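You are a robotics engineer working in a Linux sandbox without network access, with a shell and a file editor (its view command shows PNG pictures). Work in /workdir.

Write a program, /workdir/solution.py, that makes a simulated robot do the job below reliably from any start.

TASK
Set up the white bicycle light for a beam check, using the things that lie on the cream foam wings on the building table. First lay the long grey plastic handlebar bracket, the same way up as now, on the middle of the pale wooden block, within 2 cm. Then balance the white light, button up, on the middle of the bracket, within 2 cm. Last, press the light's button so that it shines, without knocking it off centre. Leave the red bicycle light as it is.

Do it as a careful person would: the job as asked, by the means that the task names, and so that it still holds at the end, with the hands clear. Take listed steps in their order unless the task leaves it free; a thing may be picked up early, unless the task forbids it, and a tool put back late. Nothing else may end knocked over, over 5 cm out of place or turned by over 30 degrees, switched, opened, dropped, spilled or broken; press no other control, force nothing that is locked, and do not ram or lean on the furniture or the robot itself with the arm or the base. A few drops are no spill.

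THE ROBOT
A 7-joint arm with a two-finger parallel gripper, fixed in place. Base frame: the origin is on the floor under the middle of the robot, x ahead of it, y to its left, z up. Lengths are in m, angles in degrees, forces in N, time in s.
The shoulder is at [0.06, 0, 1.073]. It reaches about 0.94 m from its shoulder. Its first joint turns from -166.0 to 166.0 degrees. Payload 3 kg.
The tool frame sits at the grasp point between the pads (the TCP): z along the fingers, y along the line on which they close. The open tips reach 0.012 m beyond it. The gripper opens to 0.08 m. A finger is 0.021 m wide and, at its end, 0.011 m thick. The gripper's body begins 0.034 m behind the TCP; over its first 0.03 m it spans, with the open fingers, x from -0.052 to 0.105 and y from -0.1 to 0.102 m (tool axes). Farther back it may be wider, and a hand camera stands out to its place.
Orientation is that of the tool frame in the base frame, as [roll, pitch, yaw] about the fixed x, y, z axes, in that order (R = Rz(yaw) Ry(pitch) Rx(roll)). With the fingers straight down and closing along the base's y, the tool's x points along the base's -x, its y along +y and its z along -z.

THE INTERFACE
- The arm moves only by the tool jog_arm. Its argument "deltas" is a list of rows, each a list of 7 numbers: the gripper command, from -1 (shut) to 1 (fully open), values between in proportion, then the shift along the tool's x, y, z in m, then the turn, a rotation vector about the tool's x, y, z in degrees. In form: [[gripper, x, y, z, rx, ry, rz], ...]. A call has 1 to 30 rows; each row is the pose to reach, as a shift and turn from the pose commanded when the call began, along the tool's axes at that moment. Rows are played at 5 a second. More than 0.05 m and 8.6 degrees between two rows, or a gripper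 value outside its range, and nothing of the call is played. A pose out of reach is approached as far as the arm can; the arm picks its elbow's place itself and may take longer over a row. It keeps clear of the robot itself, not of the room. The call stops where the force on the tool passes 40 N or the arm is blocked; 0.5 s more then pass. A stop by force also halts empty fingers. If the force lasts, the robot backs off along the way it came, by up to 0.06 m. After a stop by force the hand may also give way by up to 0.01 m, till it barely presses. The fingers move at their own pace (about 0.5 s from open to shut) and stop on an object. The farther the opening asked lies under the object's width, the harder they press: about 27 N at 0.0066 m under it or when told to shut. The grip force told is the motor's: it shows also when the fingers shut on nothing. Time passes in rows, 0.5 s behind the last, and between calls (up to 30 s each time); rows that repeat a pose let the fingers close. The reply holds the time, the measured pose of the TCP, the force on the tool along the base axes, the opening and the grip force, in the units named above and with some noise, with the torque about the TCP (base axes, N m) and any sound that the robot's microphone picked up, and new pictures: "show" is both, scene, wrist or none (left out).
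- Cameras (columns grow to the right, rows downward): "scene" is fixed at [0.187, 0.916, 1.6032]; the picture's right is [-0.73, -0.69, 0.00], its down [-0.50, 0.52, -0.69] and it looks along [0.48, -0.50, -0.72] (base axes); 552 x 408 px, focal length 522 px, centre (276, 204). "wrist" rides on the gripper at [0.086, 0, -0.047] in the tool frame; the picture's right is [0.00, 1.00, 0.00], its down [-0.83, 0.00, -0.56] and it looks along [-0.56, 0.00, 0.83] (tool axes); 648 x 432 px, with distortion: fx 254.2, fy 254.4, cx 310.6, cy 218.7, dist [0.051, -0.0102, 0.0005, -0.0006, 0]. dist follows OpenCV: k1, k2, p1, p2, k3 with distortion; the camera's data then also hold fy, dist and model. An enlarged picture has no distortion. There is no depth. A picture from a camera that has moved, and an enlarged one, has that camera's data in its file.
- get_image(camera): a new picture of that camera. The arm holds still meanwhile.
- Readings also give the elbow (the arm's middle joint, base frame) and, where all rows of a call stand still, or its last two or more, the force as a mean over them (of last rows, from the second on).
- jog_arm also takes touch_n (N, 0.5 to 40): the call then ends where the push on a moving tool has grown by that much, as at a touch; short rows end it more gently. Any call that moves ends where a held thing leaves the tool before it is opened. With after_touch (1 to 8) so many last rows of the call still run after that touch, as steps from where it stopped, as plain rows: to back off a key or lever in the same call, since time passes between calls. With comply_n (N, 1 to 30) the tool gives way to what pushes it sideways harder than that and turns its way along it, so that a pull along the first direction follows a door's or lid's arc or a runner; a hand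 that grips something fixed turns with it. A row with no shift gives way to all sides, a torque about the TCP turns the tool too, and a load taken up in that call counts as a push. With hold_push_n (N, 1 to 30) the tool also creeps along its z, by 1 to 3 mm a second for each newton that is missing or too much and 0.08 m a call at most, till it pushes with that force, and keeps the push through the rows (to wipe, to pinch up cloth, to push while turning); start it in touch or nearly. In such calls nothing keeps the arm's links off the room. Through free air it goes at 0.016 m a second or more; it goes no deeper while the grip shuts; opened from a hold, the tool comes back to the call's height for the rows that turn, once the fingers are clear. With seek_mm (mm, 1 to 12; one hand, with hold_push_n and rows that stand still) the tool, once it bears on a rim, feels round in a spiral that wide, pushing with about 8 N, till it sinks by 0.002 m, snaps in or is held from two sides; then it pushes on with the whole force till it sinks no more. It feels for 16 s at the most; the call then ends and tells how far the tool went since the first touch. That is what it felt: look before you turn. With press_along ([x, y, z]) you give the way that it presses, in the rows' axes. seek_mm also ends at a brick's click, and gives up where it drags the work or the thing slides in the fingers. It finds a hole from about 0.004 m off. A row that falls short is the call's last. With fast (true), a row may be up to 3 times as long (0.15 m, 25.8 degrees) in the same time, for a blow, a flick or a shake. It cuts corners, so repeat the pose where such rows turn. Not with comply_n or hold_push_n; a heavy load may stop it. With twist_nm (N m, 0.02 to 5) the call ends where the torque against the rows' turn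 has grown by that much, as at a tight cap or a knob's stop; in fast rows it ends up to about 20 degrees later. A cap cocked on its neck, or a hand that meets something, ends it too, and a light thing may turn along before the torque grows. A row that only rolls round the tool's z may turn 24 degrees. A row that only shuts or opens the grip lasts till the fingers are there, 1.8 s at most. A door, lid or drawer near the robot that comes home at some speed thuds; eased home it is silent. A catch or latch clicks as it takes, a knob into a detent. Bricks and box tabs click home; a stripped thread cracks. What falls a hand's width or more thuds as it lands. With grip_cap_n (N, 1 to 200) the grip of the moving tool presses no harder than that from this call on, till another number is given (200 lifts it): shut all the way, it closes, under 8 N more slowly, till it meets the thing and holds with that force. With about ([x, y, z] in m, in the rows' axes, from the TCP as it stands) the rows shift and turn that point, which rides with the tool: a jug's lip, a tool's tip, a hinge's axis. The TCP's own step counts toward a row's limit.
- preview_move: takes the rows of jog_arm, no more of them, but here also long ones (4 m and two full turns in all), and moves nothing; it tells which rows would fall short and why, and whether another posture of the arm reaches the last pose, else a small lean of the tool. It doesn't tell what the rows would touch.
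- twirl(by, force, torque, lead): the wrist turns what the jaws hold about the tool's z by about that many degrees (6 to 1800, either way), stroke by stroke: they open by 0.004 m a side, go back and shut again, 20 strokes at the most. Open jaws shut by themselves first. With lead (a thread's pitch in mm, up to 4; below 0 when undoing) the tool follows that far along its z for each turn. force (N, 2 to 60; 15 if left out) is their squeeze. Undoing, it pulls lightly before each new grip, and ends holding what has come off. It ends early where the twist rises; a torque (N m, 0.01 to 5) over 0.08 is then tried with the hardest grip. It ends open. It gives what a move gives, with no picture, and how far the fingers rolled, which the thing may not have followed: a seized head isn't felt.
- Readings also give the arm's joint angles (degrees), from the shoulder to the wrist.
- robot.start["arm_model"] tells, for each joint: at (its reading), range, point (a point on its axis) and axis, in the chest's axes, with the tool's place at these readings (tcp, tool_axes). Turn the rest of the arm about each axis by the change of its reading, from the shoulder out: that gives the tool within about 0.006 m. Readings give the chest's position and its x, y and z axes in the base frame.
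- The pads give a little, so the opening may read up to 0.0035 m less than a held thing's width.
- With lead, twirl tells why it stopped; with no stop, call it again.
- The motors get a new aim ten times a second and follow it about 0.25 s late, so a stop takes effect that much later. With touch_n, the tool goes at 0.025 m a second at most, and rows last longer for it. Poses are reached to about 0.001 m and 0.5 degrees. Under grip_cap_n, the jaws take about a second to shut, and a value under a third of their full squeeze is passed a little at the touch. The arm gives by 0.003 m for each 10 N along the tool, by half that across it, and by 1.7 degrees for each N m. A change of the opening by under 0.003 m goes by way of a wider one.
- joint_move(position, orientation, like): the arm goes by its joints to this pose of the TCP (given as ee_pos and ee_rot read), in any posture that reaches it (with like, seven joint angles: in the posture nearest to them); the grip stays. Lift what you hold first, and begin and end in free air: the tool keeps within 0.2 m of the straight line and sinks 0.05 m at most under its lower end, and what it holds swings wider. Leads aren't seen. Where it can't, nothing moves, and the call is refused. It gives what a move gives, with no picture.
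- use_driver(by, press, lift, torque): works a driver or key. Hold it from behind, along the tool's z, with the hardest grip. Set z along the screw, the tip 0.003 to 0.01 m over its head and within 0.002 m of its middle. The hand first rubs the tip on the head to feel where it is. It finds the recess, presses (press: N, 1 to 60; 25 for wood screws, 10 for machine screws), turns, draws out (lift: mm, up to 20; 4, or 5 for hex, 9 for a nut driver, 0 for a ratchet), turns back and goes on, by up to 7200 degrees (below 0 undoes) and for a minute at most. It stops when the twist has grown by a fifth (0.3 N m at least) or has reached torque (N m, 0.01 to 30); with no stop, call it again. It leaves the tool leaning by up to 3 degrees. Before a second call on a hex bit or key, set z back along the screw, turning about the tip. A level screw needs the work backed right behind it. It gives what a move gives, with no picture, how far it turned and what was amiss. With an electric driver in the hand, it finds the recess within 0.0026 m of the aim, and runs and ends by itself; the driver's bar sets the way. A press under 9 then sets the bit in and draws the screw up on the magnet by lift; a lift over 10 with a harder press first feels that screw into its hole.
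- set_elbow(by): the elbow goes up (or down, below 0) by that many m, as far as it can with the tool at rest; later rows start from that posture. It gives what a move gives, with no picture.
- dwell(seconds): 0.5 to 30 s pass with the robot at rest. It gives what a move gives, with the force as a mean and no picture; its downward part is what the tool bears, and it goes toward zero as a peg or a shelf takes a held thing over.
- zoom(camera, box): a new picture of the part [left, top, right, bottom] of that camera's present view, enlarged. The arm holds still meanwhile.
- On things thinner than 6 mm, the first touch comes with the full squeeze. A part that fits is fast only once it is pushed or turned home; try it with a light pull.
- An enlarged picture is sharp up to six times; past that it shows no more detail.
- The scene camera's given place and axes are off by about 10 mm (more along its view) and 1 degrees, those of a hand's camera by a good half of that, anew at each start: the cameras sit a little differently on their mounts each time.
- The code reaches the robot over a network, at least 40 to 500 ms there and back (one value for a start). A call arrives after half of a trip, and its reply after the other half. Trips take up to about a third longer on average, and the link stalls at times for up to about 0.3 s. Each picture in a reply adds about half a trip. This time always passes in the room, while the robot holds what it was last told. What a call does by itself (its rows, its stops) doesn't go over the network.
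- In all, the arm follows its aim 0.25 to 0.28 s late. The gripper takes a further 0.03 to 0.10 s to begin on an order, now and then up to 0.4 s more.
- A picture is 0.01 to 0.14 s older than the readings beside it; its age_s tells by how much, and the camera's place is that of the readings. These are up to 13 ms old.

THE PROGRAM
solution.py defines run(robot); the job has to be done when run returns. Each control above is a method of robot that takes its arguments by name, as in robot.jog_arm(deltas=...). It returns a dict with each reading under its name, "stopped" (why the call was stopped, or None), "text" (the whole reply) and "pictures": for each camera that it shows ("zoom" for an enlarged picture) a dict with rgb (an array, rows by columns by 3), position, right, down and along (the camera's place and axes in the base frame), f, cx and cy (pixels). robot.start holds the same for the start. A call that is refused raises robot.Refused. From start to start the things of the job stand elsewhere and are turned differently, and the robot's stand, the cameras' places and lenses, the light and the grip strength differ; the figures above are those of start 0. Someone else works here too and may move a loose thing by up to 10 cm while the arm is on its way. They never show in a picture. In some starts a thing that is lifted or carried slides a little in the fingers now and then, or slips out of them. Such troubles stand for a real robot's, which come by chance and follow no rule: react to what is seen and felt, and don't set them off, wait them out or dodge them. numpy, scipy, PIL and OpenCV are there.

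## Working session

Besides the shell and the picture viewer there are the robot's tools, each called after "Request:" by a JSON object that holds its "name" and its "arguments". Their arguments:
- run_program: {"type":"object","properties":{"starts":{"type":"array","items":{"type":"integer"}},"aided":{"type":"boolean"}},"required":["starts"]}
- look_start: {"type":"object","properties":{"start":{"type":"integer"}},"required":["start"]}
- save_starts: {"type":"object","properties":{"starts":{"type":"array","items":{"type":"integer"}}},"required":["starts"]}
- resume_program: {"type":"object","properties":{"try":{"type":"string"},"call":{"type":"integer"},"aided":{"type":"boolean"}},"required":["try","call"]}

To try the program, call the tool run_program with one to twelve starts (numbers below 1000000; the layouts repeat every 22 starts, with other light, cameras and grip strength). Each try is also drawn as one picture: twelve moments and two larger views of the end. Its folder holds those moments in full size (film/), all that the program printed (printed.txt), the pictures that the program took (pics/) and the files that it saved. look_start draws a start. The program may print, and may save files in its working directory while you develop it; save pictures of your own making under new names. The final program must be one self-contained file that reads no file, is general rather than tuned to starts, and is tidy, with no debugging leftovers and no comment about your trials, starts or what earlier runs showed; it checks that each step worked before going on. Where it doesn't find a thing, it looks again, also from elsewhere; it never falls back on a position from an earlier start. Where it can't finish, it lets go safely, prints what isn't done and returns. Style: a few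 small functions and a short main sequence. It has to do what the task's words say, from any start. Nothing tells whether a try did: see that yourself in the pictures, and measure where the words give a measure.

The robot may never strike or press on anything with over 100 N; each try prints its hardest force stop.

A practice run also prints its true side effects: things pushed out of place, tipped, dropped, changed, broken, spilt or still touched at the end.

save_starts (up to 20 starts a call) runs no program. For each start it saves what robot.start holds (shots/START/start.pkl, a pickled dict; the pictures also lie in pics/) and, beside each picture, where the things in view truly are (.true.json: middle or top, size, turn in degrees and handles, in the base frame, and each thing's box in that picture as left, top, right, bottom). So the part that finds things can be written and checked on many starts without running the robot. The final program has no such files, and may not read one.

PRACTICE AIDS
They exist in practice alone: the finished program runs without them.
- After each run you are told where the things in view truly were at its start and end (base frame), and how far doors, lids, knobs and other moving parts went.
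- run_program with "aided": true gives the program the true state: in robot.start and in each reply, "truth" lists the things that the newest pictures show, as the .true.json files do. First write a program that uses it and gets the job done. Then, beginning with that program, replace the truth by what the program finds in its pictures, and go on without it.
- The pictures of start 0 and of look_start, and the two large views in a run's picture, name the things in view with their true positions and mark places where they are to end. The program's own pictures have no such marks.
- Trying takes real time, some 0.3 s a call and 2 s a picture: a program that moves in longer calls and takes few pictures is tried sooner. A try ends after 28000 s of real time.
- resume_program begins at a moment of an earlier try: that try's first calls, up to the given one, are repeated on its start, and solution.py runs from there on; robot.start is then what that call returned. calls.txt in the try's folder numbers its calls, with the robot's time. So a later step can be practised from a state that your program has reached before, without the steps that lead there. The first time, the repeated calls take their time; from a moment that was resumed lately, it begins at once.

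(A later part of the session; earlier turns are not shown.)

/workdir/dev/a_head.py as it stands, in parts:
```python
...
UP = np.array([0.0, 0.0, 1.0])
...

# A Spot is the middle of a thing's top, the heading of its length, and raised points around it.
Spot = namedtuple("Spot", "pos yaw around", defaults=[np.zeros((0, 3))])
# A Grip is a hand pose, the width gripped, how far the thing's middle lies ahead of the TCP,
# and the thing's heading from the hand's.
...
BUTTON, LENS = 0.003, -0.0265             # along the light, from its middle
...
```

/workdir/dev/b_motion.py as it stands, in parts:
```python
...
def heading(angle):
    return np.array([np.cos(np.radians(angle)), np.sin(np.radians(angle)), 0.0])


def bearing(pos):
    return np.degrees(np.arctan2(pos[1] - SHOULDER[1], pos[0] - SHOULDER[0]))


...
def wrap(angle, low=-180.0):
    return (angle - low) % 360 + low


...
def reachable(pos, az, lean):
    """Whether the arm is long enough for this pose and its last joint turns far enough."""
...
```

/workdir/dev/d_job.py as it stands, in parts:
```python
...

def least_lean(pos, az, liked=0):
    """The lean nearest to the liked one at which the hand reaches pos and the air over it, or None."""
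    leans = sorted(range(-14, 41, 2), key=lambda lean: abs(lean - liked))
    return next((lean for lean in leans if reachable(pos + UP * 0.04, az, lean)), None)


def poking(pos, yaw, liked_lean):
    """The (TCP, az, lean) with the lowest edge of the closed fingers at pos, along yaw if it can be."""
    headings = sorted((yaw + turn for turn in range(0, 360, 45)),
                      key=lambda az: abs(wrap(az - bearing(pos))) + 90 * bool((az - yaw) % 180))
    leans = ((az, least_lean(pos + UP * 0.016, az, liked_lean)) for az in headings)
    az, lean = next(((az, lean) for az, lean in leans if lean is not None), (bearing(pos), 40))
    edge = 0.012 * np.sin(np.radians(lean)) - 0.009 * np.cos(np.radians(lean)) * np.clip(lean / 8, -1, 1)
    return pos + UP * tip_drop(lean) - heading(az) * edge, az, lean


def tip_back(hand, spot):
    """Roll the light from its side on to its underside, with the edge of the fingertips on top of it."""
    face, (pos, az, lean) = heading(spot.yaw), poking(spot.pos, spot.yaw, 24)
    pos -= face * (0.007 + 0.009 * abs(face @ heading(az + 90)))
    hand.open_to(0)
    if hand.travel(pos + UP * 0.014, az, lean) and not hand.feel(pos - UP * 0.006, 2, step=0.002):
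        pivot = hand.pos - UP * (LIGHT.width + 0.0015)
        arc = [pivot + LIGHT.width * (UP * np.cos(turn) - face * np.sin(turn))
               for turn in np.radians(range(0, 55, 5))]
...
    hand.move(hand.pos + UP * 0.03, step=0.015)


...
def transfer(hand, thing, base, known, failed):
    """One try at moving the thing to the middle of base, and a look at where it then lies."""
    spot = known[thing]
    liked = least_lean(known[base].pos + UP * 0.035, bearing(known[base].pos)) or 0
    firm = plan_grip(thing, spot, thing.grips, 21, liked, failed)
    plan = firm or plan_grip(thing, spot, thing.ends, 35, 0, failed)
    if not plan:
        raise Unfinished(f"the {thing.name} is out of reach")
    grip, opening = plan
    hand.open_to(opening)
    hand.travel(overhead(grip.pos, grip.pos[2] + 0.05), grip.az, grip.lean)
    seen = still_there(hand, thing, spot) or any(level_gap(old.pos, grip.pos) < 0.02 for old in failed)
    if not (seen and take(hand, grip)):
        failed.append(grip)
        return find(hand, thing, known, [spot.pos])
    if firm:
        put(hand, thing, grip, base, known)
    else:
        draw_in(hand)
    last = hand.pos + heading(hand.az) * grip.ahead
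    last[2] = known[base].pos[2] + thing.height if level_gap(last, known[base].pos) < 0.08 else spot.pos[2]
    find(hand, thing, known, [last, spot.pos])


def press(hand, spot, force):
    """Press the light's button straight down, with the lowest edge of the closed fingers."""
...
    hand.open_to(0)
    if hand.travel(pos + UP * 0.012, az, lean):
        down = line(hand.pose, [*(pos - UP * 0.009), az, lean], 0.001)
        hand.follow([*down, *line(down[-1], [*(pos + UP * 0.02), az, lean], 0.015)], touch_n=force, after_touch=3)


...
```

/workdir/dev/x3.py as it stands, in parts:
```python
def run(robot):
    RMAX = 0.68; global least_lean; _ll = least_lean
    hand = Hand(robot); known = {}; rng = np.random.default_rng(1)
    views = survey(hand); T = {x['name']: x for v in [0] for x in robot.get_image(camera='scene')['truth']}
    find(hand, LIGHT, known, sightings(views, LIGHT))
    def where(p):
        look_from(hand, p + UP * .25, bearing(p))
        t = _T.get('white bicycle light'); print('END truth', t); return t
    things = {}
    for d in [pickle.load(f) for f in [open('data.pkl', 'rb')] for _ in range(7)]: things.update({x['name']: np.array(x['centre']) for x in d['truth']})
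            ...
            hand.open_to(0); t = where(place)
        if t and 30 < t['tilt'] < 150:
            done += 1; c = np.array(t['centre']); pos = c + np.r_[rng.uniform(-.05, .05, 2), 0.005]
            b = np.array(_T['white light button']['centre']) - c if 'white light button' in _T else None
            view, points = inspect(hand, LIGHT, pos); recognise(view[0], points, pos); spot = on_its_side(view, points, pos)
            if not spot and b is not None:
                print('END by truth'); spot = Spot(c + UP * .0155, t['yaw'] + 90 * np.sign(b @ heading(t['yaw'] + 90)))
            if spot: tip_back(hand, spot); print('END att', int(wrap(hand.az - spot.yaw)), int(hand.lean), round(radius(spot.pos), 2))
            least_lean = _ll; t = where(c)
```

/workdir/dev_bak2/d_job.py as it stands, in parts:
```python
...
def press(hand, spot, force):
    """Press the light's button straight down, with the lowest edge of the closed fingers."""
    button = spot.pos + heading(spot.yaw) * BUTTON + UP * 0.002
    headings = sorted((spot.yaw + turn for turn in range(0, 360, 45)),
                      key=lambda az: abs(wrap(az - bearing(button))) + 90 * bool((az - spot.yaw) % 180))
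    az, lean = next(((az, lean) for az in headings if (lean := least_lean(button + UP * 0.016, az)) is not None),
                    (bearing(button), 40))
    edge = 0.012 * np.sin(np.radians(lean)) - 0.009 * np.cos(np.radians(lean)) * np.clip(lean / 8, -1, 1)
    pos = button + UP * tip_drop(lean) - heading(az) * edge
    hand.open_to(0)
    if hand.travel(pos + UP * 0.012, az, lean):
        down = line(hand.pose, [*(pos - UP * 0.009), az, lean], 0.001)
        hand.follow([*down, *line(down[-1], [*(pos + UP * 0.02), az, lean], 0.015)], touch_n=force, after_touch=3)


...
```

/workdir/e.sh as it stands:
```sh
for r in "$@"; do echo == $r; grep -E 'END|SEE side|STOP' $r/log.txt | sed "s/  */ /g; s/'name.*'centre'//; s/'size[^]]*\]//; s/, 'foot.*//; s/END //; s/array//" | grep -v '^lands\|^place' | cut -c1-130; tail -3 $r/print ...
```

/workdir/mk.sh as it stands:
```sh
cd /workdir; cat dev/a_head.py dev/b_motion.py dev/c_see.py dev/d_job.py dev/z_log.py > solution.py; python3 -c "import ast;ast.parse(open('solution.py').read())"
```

Request:
{"name": "run_program", "arguments": {"starts": [5,0], "aided": true}}

```text
start 5: the program ran to its end; ended at 544 s after 273 calls; force stops 0; side effects: none; picture: runs/032_start5/film.png
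truly, at the start (base frame, m): handlebar bracket middle [0.491, 0.633, 0.903], turned -90.0 degrees; spruce block middle [0.64, 0.41, 0.9], turned 0.0 degrees; white bicycle light middle [0.523, 0.338, 0.902], turned 97.0 degrees; white light button middle [0.522, 0.342, 0.912], slid to -0.0 (shut 0.0, open 0.001); white battery pack middle [0.344, 0.49, 0.904], turned -88.0 degrees; red battery lead middle [0.259, 0.484, 0.893], turned to -0.6 degrees (shut -70.0, open 70.0); black battery lead middle [0.263, 0.479, 0.892], turned to -0.4 degrees (shut -70.0, open 70.0); balance lead middle [0.227, 0.485, 0.9], turned to -0.9 degrees (shut -80.0, open 80.0); foam wing middle [0.289, 0.432, 0.884], turned -90.0 degrees; blue battery pack middle [0.293, 0.329, 0.915], turned -96.0 degrees; blue battery pack middle [0.303, 0.607, 0.914], turned -94.0 degrees; black battery lead middle [0.208, 0.475, 0.89], turned to 0.0 degrees (shut -80.0, open 80.0); red battery lead middle [0.198, 0.493, 0.89], turned to 0.0 degrees (shut -80.0, open 80.0); black battery lead middle [0.172, 0.439, 0.903], turned to 0.0 degrees (shut -80.0, open 80.0); fibreboard building board middle [0.372, 0.555, 0.874], turned -90.0 degrees; balance lead middle [0.15, 0.482, 0.914], turned to -0.0 degrees (shut -80.0, open 80.0)
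truly, at the end (base frame, m): handlebar bracket middle [0.491, 0.633, 0.903], turned -90.0 degrees; spruce block middle [0.641, 0.41, 0.9], turned 0.0 degrees; white bicycle light middle [0.522, 0.445, 0.897], turned -160.0 degrees; white light button middle [0.519, 0.444, 0.907], slid to -0.0 (shut 0.0, open 0.001); rubber strap middle [0.47, 0.43, 0.892], turned to 0.2 degrees (shut -85.0, open 85.0); foam wing middle [0.289, 0.432, 0.884], turned -90.0 degrees; white battery pack middle [0.343, 0.49, 0.904], turned -88.0 degrees; blue battery pack middle [0.293, 0.329, 0.915], turned -96.0 degrees; black battery lead middle [0.262, 0.479, 0.892], turned to -0.5 degrees (shut -70.0, open 70.0); red battery lead middle [0.257, 0.484, 0.893], turned to -1.0 degrees (shut -70.0, open 70.0); fibreboard building board middle [0.373, 0.555, 0.874], turned -90.0 degrees; blue battery pack middle [0.303, 0.607, 0.914], turned -94.0 degrees; balance lead middle [0.226, 0.485, 0.898], turned to -3.0 degrees (shut -80.0, open 80.0); red battery lead middle [0.214, 0.345, 0.9], turned to -0.6 degrees (shut -70.0, open 70.0); balance lead middle [0.202, 0.324, 0.91], turned to -1.4 degrees (shut -80.0, open 80.0); red light button middle [0.675, 0.651, 0.91], slid to -0.0 (shut 0.0, open 0.001)
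truly, parts that move: white light button slides from 0 (shut) to 1 (open) mm: -0 at the start, -0 to -0 on the way, -0 at the end; red battery lead turns from -70 (shut) to 70 (open) degrees: -0.6 at the start, -1 to -0.6 on the way, -1 at the end; black battery lead turns from -70 (shut) to 70 (open) degrees: -0.4 at the start, -0.5 to -0.4 on the way, -0.5 at the end; balance lead turns from -80 (shut) to 80 (open) degrees: -0.9 at the start, -1.6 to -0.9 on the way, -1.6 at the end; black battery lead turns from -80 (shut) to 80 (open) degrees: 0 at the start, 0 to 0 on the way, 0 at the end; red battery lead turns from -80 (shut) to 80 (open) degrees: 0 at the start, 0 to 0 on the way, 0 at the end; black battery lead turns from -80 (shut) to 80 (open) degrees: 0 at the start, 0 to 0 on the way, 0 at the end; balance lead turns from -80 (shut) to 80 (open) degrees: -0 at the start, -0 to -0 on the way, -0 at the end

start 0: the program ran to its end; ended at 498 s after 248 calls; force stops 0; side effects: none; picture: runs/032_start0/film.png
truly, at the start (base frame, m): handlebar bracket middle [0.54, 0.775, 0.896], turned -90.0 degrees; spruce block middle [0.689, 0.386, 0.901], turned 4.0 degrees; white bicycle light middle [0.496, 0.501, 0.894], turned -121.0 degrees; white light button middle [0.495, 0.499, 0.904], slid to -0.0 (shut 0.0, open 0.001); blue battery pack middle [0.293, 0.329, 0.915], turned -96.0 degrees; foam wing middle [0.289, 0.432, 0.884], turned -90.0 degrees; balance lead middle [0.202, 0.324, 0.911], turned to -0.1 degrees (shut -80.0, open 80.0); red battery lead middle [0.214, 0.345, 0.9], turned to -0.5 degrees (shut -70.0, open 70.0); black battery lead middle [0.217, 0.331, 0.898], turned to -0.3 degrees (shut -70.0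, open 70.0); white battery pack middle [0.344, 0.49, 0.904], turned -88.0 degrees; red battery lead middle [0.149, 0.364, 0.925], turned to -0.0 degrees (shut -80.0, open 80.0); black battery lead middle [0.179, 0.366, 0.902], turned to 0.0 degrees (shut -80.0, open 80.0); black battery lead middle [0.263, 0.479, 0.892], turned to -0.4 degrees (shut -70.0, open 70.0); red battery lead middle [0.259, 0.484, 0.893], turned to -0.6 degrees (shut -70.0, open 70.0); balance lead middle [0.227, 0.485, 0.9], turned to -0.9 degrees (shut -80.0, open 80.0); red battery lead middle [0.169, 0.388, 0.894], turned to 0.0 degrees (shut -80.0, open 80.0)
truly, at the end (base frame, m): handlebar bracket middle [0.54, 0.775, 0.896], turned -90.0 degrees; spruce block middle [0.689, 0.386, 0.901], turned 4.0 degrees; white bicycle light middle [0.551, 0.452, 0.897], turned -166.0 degrees; white light button middle [0.548, 0.452, 0.906], slid to -0.0 (shut 0.0, open 0.001); rubber strap middle [0.497, 0.443, 0.892], turned to 0.2 degrees (shut -85.0, open 85.0); foam wing middle [0.289, 0.432, 0.884], turned -90.0 degrees; white battery pack middle [0.344, 0.49, 0.904], turned -88.0 degrees; blue battery pack middle [0.293, 0.329, 0.915], turned -96.0 degrees; fibreboard building board middle [0.373, 0.555, 0.874], turned -90.0 degrees; black battery lead middle [0.263, 0.479, 0.892], turned to -0.5 degrees (shut -70.0, open 70.0); red light button middle [0.675, 0.651, 0.91], slid to -0.0 (shut 0.0, open 0.001); red bicycle light middle [0.672, 0.65, 0.9], turned 0.0 degrees; blue battery pack middle [0.303, 0.607, 0.914], turned -94.0 degrees; rubber strap middle [0.727, 0.631, 0.896], turned to 0.2 degrees (shut -85.0, open 85.0); balance lead middle [0.227, 0.485, 0.899], turned to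 -2.5 degrees (shut -80.0, open 80.0); red battery lead middle [0.214, 0.345, 0.9], turned to -0.6 degrees (shut -70.0, open 70.0)
truly, parts that move: white light button slides from 0 (shut) to 1 (open) mm: -0 at the start, -0 to -0 on the way, -0 at the end; balance lead turns from -80 (shut) to 80 (open) degrees: -0.1 at the start, -1 to -0.1 on the way, -1 at the end; red battery lead turns from -70 (shut) to 70 (open) degrees: -0.5 at the start, -0.6 to -0.5 on the way, -0.6 at the end; black battery lead turns from -70 (shut) to 70 (open) degrees: -0.3 at the start, -1.3 to -0.3 on the way, -1.3 at the end; red battery lead turns from -80 (shut) to 80 (open) degrees: -0 at the start, -0 to -0 on the way, -0 at the end; black battery lead turns from -80 (shut) to 80 (open) degrees: 0 at the start, 0 to 0 on the way, 0 at the end; black battery lead turns from -70 (shut) to 70 (open) degrees: -0.4 at the start, -0.5 to -0.4 on the way, -0.5 at the end; red battery lead turns from -70 (shut) to 70 (open) degrees: -0.6 at the start, -1 to -0.6 on the way, -1 at the end
```

```bash
cd /workdir && sh e.sh runs/032_*
```

```text
== runs/032_start0
truth {: [0.496, 0.501, 0.894], , 'yaw': -121.0, 'tilt': 3
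truth {: [0.556, 0.441, 0.903], , 'yaw': -153.0, 'tilt': 87
SEE side (([0.555, 0.441, 0.916]), 298, 'err [-1 0 -2] 91 tilt 87') [57, 59, 64, 85]
go 149.3 tip_back [0.551 0.457 0.926] az 28 ln 24 e [0 1 6] w 0.0 20.3 STOP : the force on the tool chan 
att 89 24 0.66
truth {: [0.552, 0.449, 0.897], , 'yaw': -167.0, 'tilt': 3
truth {: [0.542, 0.465, 0.896], , 'yaw': 125.0, 'tilt': 3
truth {: [0.576, 0.46, 0.902], , 'yaw': -132.0, 'tilt': 88
SEE side (([0.576, 0.459, 0.916]), 318, 'err [ 0 -1 -1] 90 tilt 88') [57, 75, 77, 80]
go 289.4 tip_back [0.573 0.461 0.926] az -42 ln 24 e [-1 -1 6] w 0.0002 19.8 STOP : the force on the tool chan 
att 0 24 0.69
truth {: [0.572, 0.466, 0.896], , 'yaw': -151.0, 'tilt': 3
truth {: [0.512, 0.458, 0.896], , 'yaw': 141.0, 'tilt': 3
truth {: [0.552, 0.45, 0.903], , 'yaw': -146.0, 'tilt': 88
SEE side (([0.55 , 0.45 , 0.916]), 304, 'err [-2 0 -2] 90 tilt 88') [73, 76, 81, 89]
go 432.3 tip_back [0.545 0.458 0.926] az 124 ln 24 e [ 0 -1 7] w 0.0 21.0 STOP the force on the tool chang 
att 179 24 0.67
truth {: [0.553, 0.449, 0.903], , 'yaw': -149.0, 'tilt': 87
SEE side (([0.553, 0.448, 0.915]), 300, 'err [ 0 -1 -3] 89 tilt 87') [50, 71, 72, 79]
go 486.9 tip_back [0.551 0.451 0.925] az -60 ln 24 e [0 0 7] w 0.0 21.8 STOP the force on the tool chang 
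att 0 24 0.67
truth {: [0.551, 0.452, 0.897], , 'yaw': -166.0, 'tilt': 3
== runs/032_start5
truth {: [0.523, 0.338, 0.902], , 'yaw': 97.0, 'tilt': 3
truth {: [0.53, 0.425, 0.904], , 'yaw': -130.0, 'tilt': 88
SEE side (([0.528, 0.424, 0.918]), 320, 'err [-2 -1 -1] 90 tilt 88') [74, 75, 86, 86]
go 150.1 tip_back [0.525 0.426 0.928] az -40 ln 24 e [-1 -2 5] w 0.0 28.4 STOP the force on the tool chang 
att 0 23 0.63
truth {: [0.525, 0.43, 0.898], , 'yaw': -140.0, 'tilt': 3
truth {: [0.502, 0.438, 0.897], , 'yaw': 110.0, 'tilt': 3
truth {: [0.534, 0.44, 0.903], , 'yaw': -129.0, 'tilt': 88
SEE side (([0.532, 0.438, 0.916]), 320, 'err [-2 -2 -2] 89 tilt 88') [78, 78, 81, 82]
go 293.4 tip_back [0.529 0.44 0.926] az -40 ln 24 e [1 0 7] w 0.0 28.7 STOP the force on the tool chang 
att 0 24 0.64
truth {: [0.524, 0.448, 0.897], , 'yaw': -141.0, 'tilt': 3
truth {: [0.49, 0.432, 0.898], , 'yaw': 139.0, 'tilt': 3
truth {: [0.519, 0.459, 0.896], , 'yaw': -144.0, 'tilt': 3
truth {: [0.529, 0.435, 0.904], , 'yaw': -145.0, 'tilt': 88
SEE side (([0.526, 0.433, 0.918]), 306, 'err [-3 -2 -1] 91 tilt 88') [73, 74, 79, 90]
go 479.1 tip_back [0.52 0.442 0.928] az 126 ln 24 e [0 1 5] w 0.0001 27.2 STOP : the force on the tool chan 
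att 179 23 0.64
truth {: [0.528, 0.433, 0.904], , 'yaw': -147.0, 'tilt': 88
SEE side (([0.526, 0.432, 0.916]), 302, 'err [-2 -1 -3] 89 tilt 88') [85, 85, 85, 86]
go 533.2 tip_back [0.524 0.435 0.926] az -58 ln 24 e [1 1 7] w 0.0001 26.8 STOP the force on the tool chang 
att 0 24 0.64
truth {: [0.522, 0.445, 0.897], , 'yaw': -160.0, 'tilt': 3
```

```bash
cd /workdir && python3 - <<'E'
J='dev/d_job.py'
s=open(J).read(); i=s.index('def least_lean'); j=s.index("    edge = 0.012")
s=s[:i]+'''def first_in_reach(pos, headings, leans=UPRIGHT_FIRST):
    """The first (az, lean) in which the hand reaches the air over pos."""
    attitudes = (pair for pair in product(headings, leans) if reachable(pos + UP * 0.056, *pair))
    return next(attitudes, (bearing(pos), 40))


def poking(pos, az, lean):
    """Where the TCP is when the lowest edge of the closed fingers is at pos."""
'''+s[j:]
s=s.replace("- heading(az) * edge, az, lean\n","- heading(az) * edge\n")
s=s.replace('''    face, (pos, az, lean) = heading(spot.yaw), poking(spot.pos, spot.yaw, 24)
    pos -= face * (0.007 + 0.009 * abs(face @ heading(az + 90)))
''','''    face, turns = heading(spot.yaw), sorted(range(-135, 181, 45), key=abs)
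    az, lean = first_in_reach(spot.pos, [spot.yaw + turn for turn in turns], (24, 18, 32))
    pos = poking(spot.pos, az, lean) - face * (0.006 + 0.009 * abs(face @ heading(az + 90)))
''')
s=s.replace('''    pos, az, lean = poking(spot.pos + heading(spot.yaw) * BUTTON + UP * 0.002, spot.yaw, 0)
''','''    button = spot.pos + heading(spot.yaw) * BUTTON + UP * 0.002
    headings = sorted(range(spot.yaw, spot.yaw + 360, 45),
                      key=lambda az: abs(wrap(az - bearing(button))) + 90 * bool((az - spot.yaw) % 180))
    az, lean = first_in_reach(button, headings)
    pos = poking(button, az, lean)
''')
s=s.replace('''    liked = least_lean(known[base].pos + UP * 0.035, bearing(known[base].pos)) or 0
''','''    _, liked = first_in_reach(known[base].pos + UP * 0.02, [bearing(known[base].pos)])
''')
open(J,'w').write(s)
A='dev/a_head.py'; s=open(A).read()
s=s.replace("\n\n# A Spot is","\nUPRIGHT_FIRST = sorted(range(-14, 41, 2), key=abs)   # the leans for fingertip work\n\n# A Spot is",1)
open(A,'w').write(s)
s=open('dev/x3.py').read().replace("; global least_lean; _ll = least_lean","").replace("least_lean = _ll; ",""); open('dev/x3.py','w').write(s)
E
cat dev/a_head.py dev/b_motion.py dev/c_see.py dev/d_job.py > /tmp/final.py; python3 -m pyflakes /tmp/final.py 2>&1 | head; awk 'length>110{print FILENAME": "FNR": "length}' dev/a_head.py dev/b_motion.py dev/c_see.py dev/d_job.py; wc -l /tmp/final.py; sed -n '/^def guesses/,$p' dev/c_see.py; cat dev/d_job.py | sed -n '1,75p'
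```

```text
python3.13: No module named pyflakes
dev/c_see.py: 98: 111
dev/c_see.py: 171: 118
dev/c_see.py: 181: 113
dev/c_see.py: 197: 113
dev/c_see.py: 263: 115
dev/c_see.py: 267: 122
dev/c_see.py: 279: 111
dev/d_job.py: 122: 116
dev/d_job.py: 231: 114
782 /tmp/final.py
def guesses(view, thing, centre, cover=()):
    """Rough matches near centre, at each of the levels on which the thing may rest."""
    tops = [np.array([*centre[:2], WING_Z + level + thing.height]) for level in thing.levels]
    return [found for top in tops
            for found in match(view, thing, top, 0.13, thing.width / 22, range(0, 360, 8), cover, 8)]


def locate(view, points, thing, spot, cover=()):
    """The close match for a guess, at the height that the relief's points give: (likeness, Spot)."""
    own = within(points, thing, spot, -0.002)
    for other, place in cover:
        own &= ~within(points, other, place, 0.005)
    if own.sum() < 5:
        return 0, spot
    ray = spot.pos - view.eye
    pos = view.eye + ray * (np.median(points[own, 2]) - view.eye[2]) / ray[2]
    return refine(view, thing, Spot(pos, spot.yaw), thing.width / 6, cover)


def recognise(view, points, centre):
    """The Spots of the things that a close view shows near centre, the uppermost things first."""
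    spots = {}
    for thing in (LIGHT, BRACKET, BLOCK):
        _, guess = likest(guesses(view, thing, centre, spots.items()))
        score, spot = locate(view, points, thing, guess, spots.items())
        if score > 0.52:
            spots[thing] = spot
    ground = min((spot.pos[2] - thing.height for thing, spot in spots.items()), default=0)
    raised = points[points[:, 2] > ground + 0.012]
    return {thing: spot._replace(around=raised) for thing, spot in spots.items()}


def on_its_side(views, points, centre):
    """The Spot of the light, headed the way its button faces, if it lies on its side near centre."""
    found = [(0.52, None)]
    for view, (side, thing) in product(views, TIPPED.items()):
        usual = np.median(view.tones, (0, 1))
        for _, guess in guesses(view, thing, centre):
            score, spot = locate(view, points, thing, guess)
            plain, _ = view.sample(grid(spot.pos - heading(spot.yaw) * 0.012, 0.004, 0.001))
            bright, warm, green = np.median(plain, (0, 1)) - usual
            if bright > -0.45 and warm + green < -0.1:
                found.append((score, spot._replace(yaw=spot.yaw + 90 * side)))
    return likest(found)[1]


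def inspect(hand, thing, pos):
    """Look at pos from straight above and from the sides; those views and the relief they show."""
    out = bearing(pos)
    eye = SHOULDER + heading(out) * np.clip(radius(pos) - 0.015, 0.51, 0.885)
    eye[2] = pos[2] + 0.15 + thing.length / 4
    views, top = [look_from(hand, eye, out)], hand.pos
    for side in (-150, 150) if radius(eye) > 0.75 else (-130, 0, 130):
        hand.move(top + heading(out + side) * 0.06)
        views.append(look(hand))
    calibrate(hand, views)
    return views, relief(views, pos)


def survey(hand, shift=0):
    """Overlapping pictures from high up, around the place that the scene camera watches."""
    scene = hand.robot.start["pictures"]["scene"]
    aim = shift + bearing(scene["position"] + scene["along"] * (WING_Z - scene["position"][2]) / scene["along"][2])
    if not hand.holding:
        hand.open_to(0)
    views = [look_from(hand, SHOULDER + heading(aim + swing) * reach + UP * 0.13, aim + swing + turn, lean)
             for swing, reach, turn, lean in ((25, 0.6, 0, 16), (0, 0.57, -80, 30), (-25, 0.6, 0, 16), (-28, 0.71, 0, 42),
                                              (-9, 0.72, 0, 42), (9, 0.72, 0, 42), (28, 0.71, 0, 42))]
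    calibrate(hand, views)
    return views


def sightings(views, thing):
    """Places that look like the thing in the views that have them in sight, the likeliest first."""
    rated, pitch = [], thing.width / 20
    for view in views:
        below = np.array([*view.eye[:2], WING_Z + thing.height])
        for _, spot in match(view, thing, below, 0.27, pitch, range(0, 360, 10), count=8):
            scores = [match(other, thing, spot.pos, 0.012, pitch, range(spot.yaw - 10, spot.yaw + 11, 5))[0][0]
                      for other in views if level_gap(other.eye, spot.pos) < 0.29
                      and other.sample(grid(spot.pos, thing.width / 2, 0.005))[1].all()]
            if scores and radius(spot.pos) < 1:
                rated.append((np.mean(scores + [max(scores)]), spot.pos))
    places = []
    for score, pos in sorted(rated, key=lambda entry: -entry[0]):
        if score > 0.4 and all(level_gap(pos, place) > 0.05 for place in places):
            places.append(pos)
    return places[:3]


def still_there(hand, thing, spot):
    """Whether the part of the thing's outline that is in sight lies where it did."""
    pitch = thing.width / 30
    outline = portrait(thing, spot.yaw % 360, pitch)[1]
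    image, seen = look(hand).sample(grid(spot.pos, len(outline) // 2 * pitch + 0.005, pitch))
    return outline_match(edges(image) * seen[..., None], seen, outline).max() > 0.28


def glow(hand, spot):
    """How bright the light's lens is in blue, in an enlarged view from above and a little in front."""
    eye = spot.pos + heading(spot.yaw) * (LENS - 0.04) + UP * 0.14
    eye -= heading(bearing(eye)) * max(0, radius(eye) - 0.925)
    hand.open_to(0.08)
    middle = np.clip(look_from(hand, eye, bearing(eye)).project(spot.pos), 80, 350)
    box = np.int32([*middle - 80, *middle + 80]).tolist()
    view = View(hand, hand.robot.zoom(camera="wrist", box=box)["pictures"]["zoom"])
    _, spot = refine(view, LIGHT, spot, 0.008)
    axes = np.array([heading(spot.yaw), heading(spot.yaw + 90), UP])
    lens = spot.pos + grid(np.array([LENS - 0.0035, 0, -0.006]), 0.004, 0.00025) @ axes
    return np.median(view.sample(lens)[0] @ [1, -1 / 3, 0], 0).max()


# ---------------------------------------------------------------- handling

def first_in_reach(pos, headings, leans=UPRIGHT_FIRST):
    """The first (az, lean) in which the hand reaches the air over pos."""
    attitudes = (pair for pair in product(headings, leans) if reachable(pos + UP * 0.056, *pair))
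    return next(attitudes, (bearing(pos), 40))


def poking(pos, az, lean):
    """Where the TCP is when the lowest edge of the closed fingers is at pos."""
    edge = 0.012 * np.sin(np.radians(lean)) - 0.009 * np.cos(np.radians(lean)) * np.clip(lean / 8, -1, 1)
    return pos + UP * tip_drop(lean) - heading(az) * edge


def tip_back(hand, spot):
    """Roll the light from its side on to its underside, with the edge of the fingertips on top of it."""
    face, turns = heading(spot.yaw), sorted(range(-135, 181, 45), key=abs)
    az, lean = first_in_reach(spot.pos, [spot.yaw + turn for turn in turns], (24, 18, 32))
    pos = poking(spot.pos, az, lean) - face * (0.006 + 0.009 * abs(face @ heading(az + 90)))
    hand.open_to(0)
    if hand.travel(pos + UP * 0.014, az, lean) and not hand.feel(pos - UP * 0.006, 2, step=0.002):
        pivot = hand.pos - UP * (LIGHT.width + 0.0015)
        arc = [pivot + LIGHT.width * (UP * np.cos(turn) - face * np.sin(turn))
               for turn in np.radians(range(0, 55, 5))]
        hand.follow([np.array([*point, az, lean]) for point in arc], touch_n=15)
    hand.move(hand.pos + UP * 0.03, step=0.015)


def find(hand, thing, known, hints):
    """Look closely for the thing at the hints, then all around; note what is seen in known."""
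    wider = (pos for shift in (-12, 12) for pos in sightings(survey(hand, shift), thing))
    for pos in chain(hints, wider):
        for _ in range(4):
            views, points = inspect(hand, thing, pos)
            spots = recognise(views[0], points, pos)
            known.update({other: spot for other, spot in spots.items() if level_gap(spot.pos, pos) < 0.045})
            if thing in spots:
                if known.get(thing) is spots[thing]:
                    return
                pos = spots[thing].pos
            elif thing is LIGHT and (tipped := on_its_side(views, points, pos)):
                tip_back(hand, tipped)
                pos = tipped.pos + UP * (LIGHT.height - LIGHT.width)
            else:
                break
    raise Unfinished(f"the {thing.name} is not to be seen the right way up")


def opening_for(width, skew):
    return width + 0.018 + 0.0006 * max(0, abs(skew) - 14)


def crowding(grip, opening, points):
    """How surely (0 to 1) the open hand would meet raised points on its way down to the grip."""
    x, y, z = attitude(grip.az, grip.lean).inv().apply(points - grip.pos).T
    fingers = (abs(x) < 0.012) & (z < 0.01) & (abs(abs(y) - opening / 2 - 0.005) < 0.01 - 0.2 * z)
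    body = ((abs(x) < 0.032) & (abs(y) < 0.103)) | ((abs(x - 0.025) < 0.085) & (abs(y) < 0.03))
    return 1 - np.exp(-np.sum(fingers | (body & (z < -0.024 - 0.35 * abs(x)))) / 8)


def plan_grip(thing, spot, places, widest_skew, liked_lean, failed):
    """The best (Grip, opening) in reach, or None: clear of other things, square on, leaning as
    liked, with the strap behind, and unlike the grips that failed."""
    near = spot.around[np.linalg.norm(spot.around - spot.pos, axis=1) < 0.15]
    near, ranked = near[~within(near, thing, spot, 0.006)], []
    for (along, width, cost), turn, skew, lean, aside in product(
            places, (0, 180), range(-widest_skew, widest_skew + 1, 7), range(-15, 40, 5), (0, -0.004, 0.004)):
        az, opening = spot.yaw + turn + skew, opening_for(width, skew)
        pos = (spot.pos + heading(spot.yaw) * along + heading(az + 90) * aside
               + UP * (tip_drop(lean) + 0.002 - thing.height))
        if not reachable(pos + UP * 0.03, az, lean):
            continue
        grip = Grip(pos, az, lean, width, along if turn else -along, turn)
```

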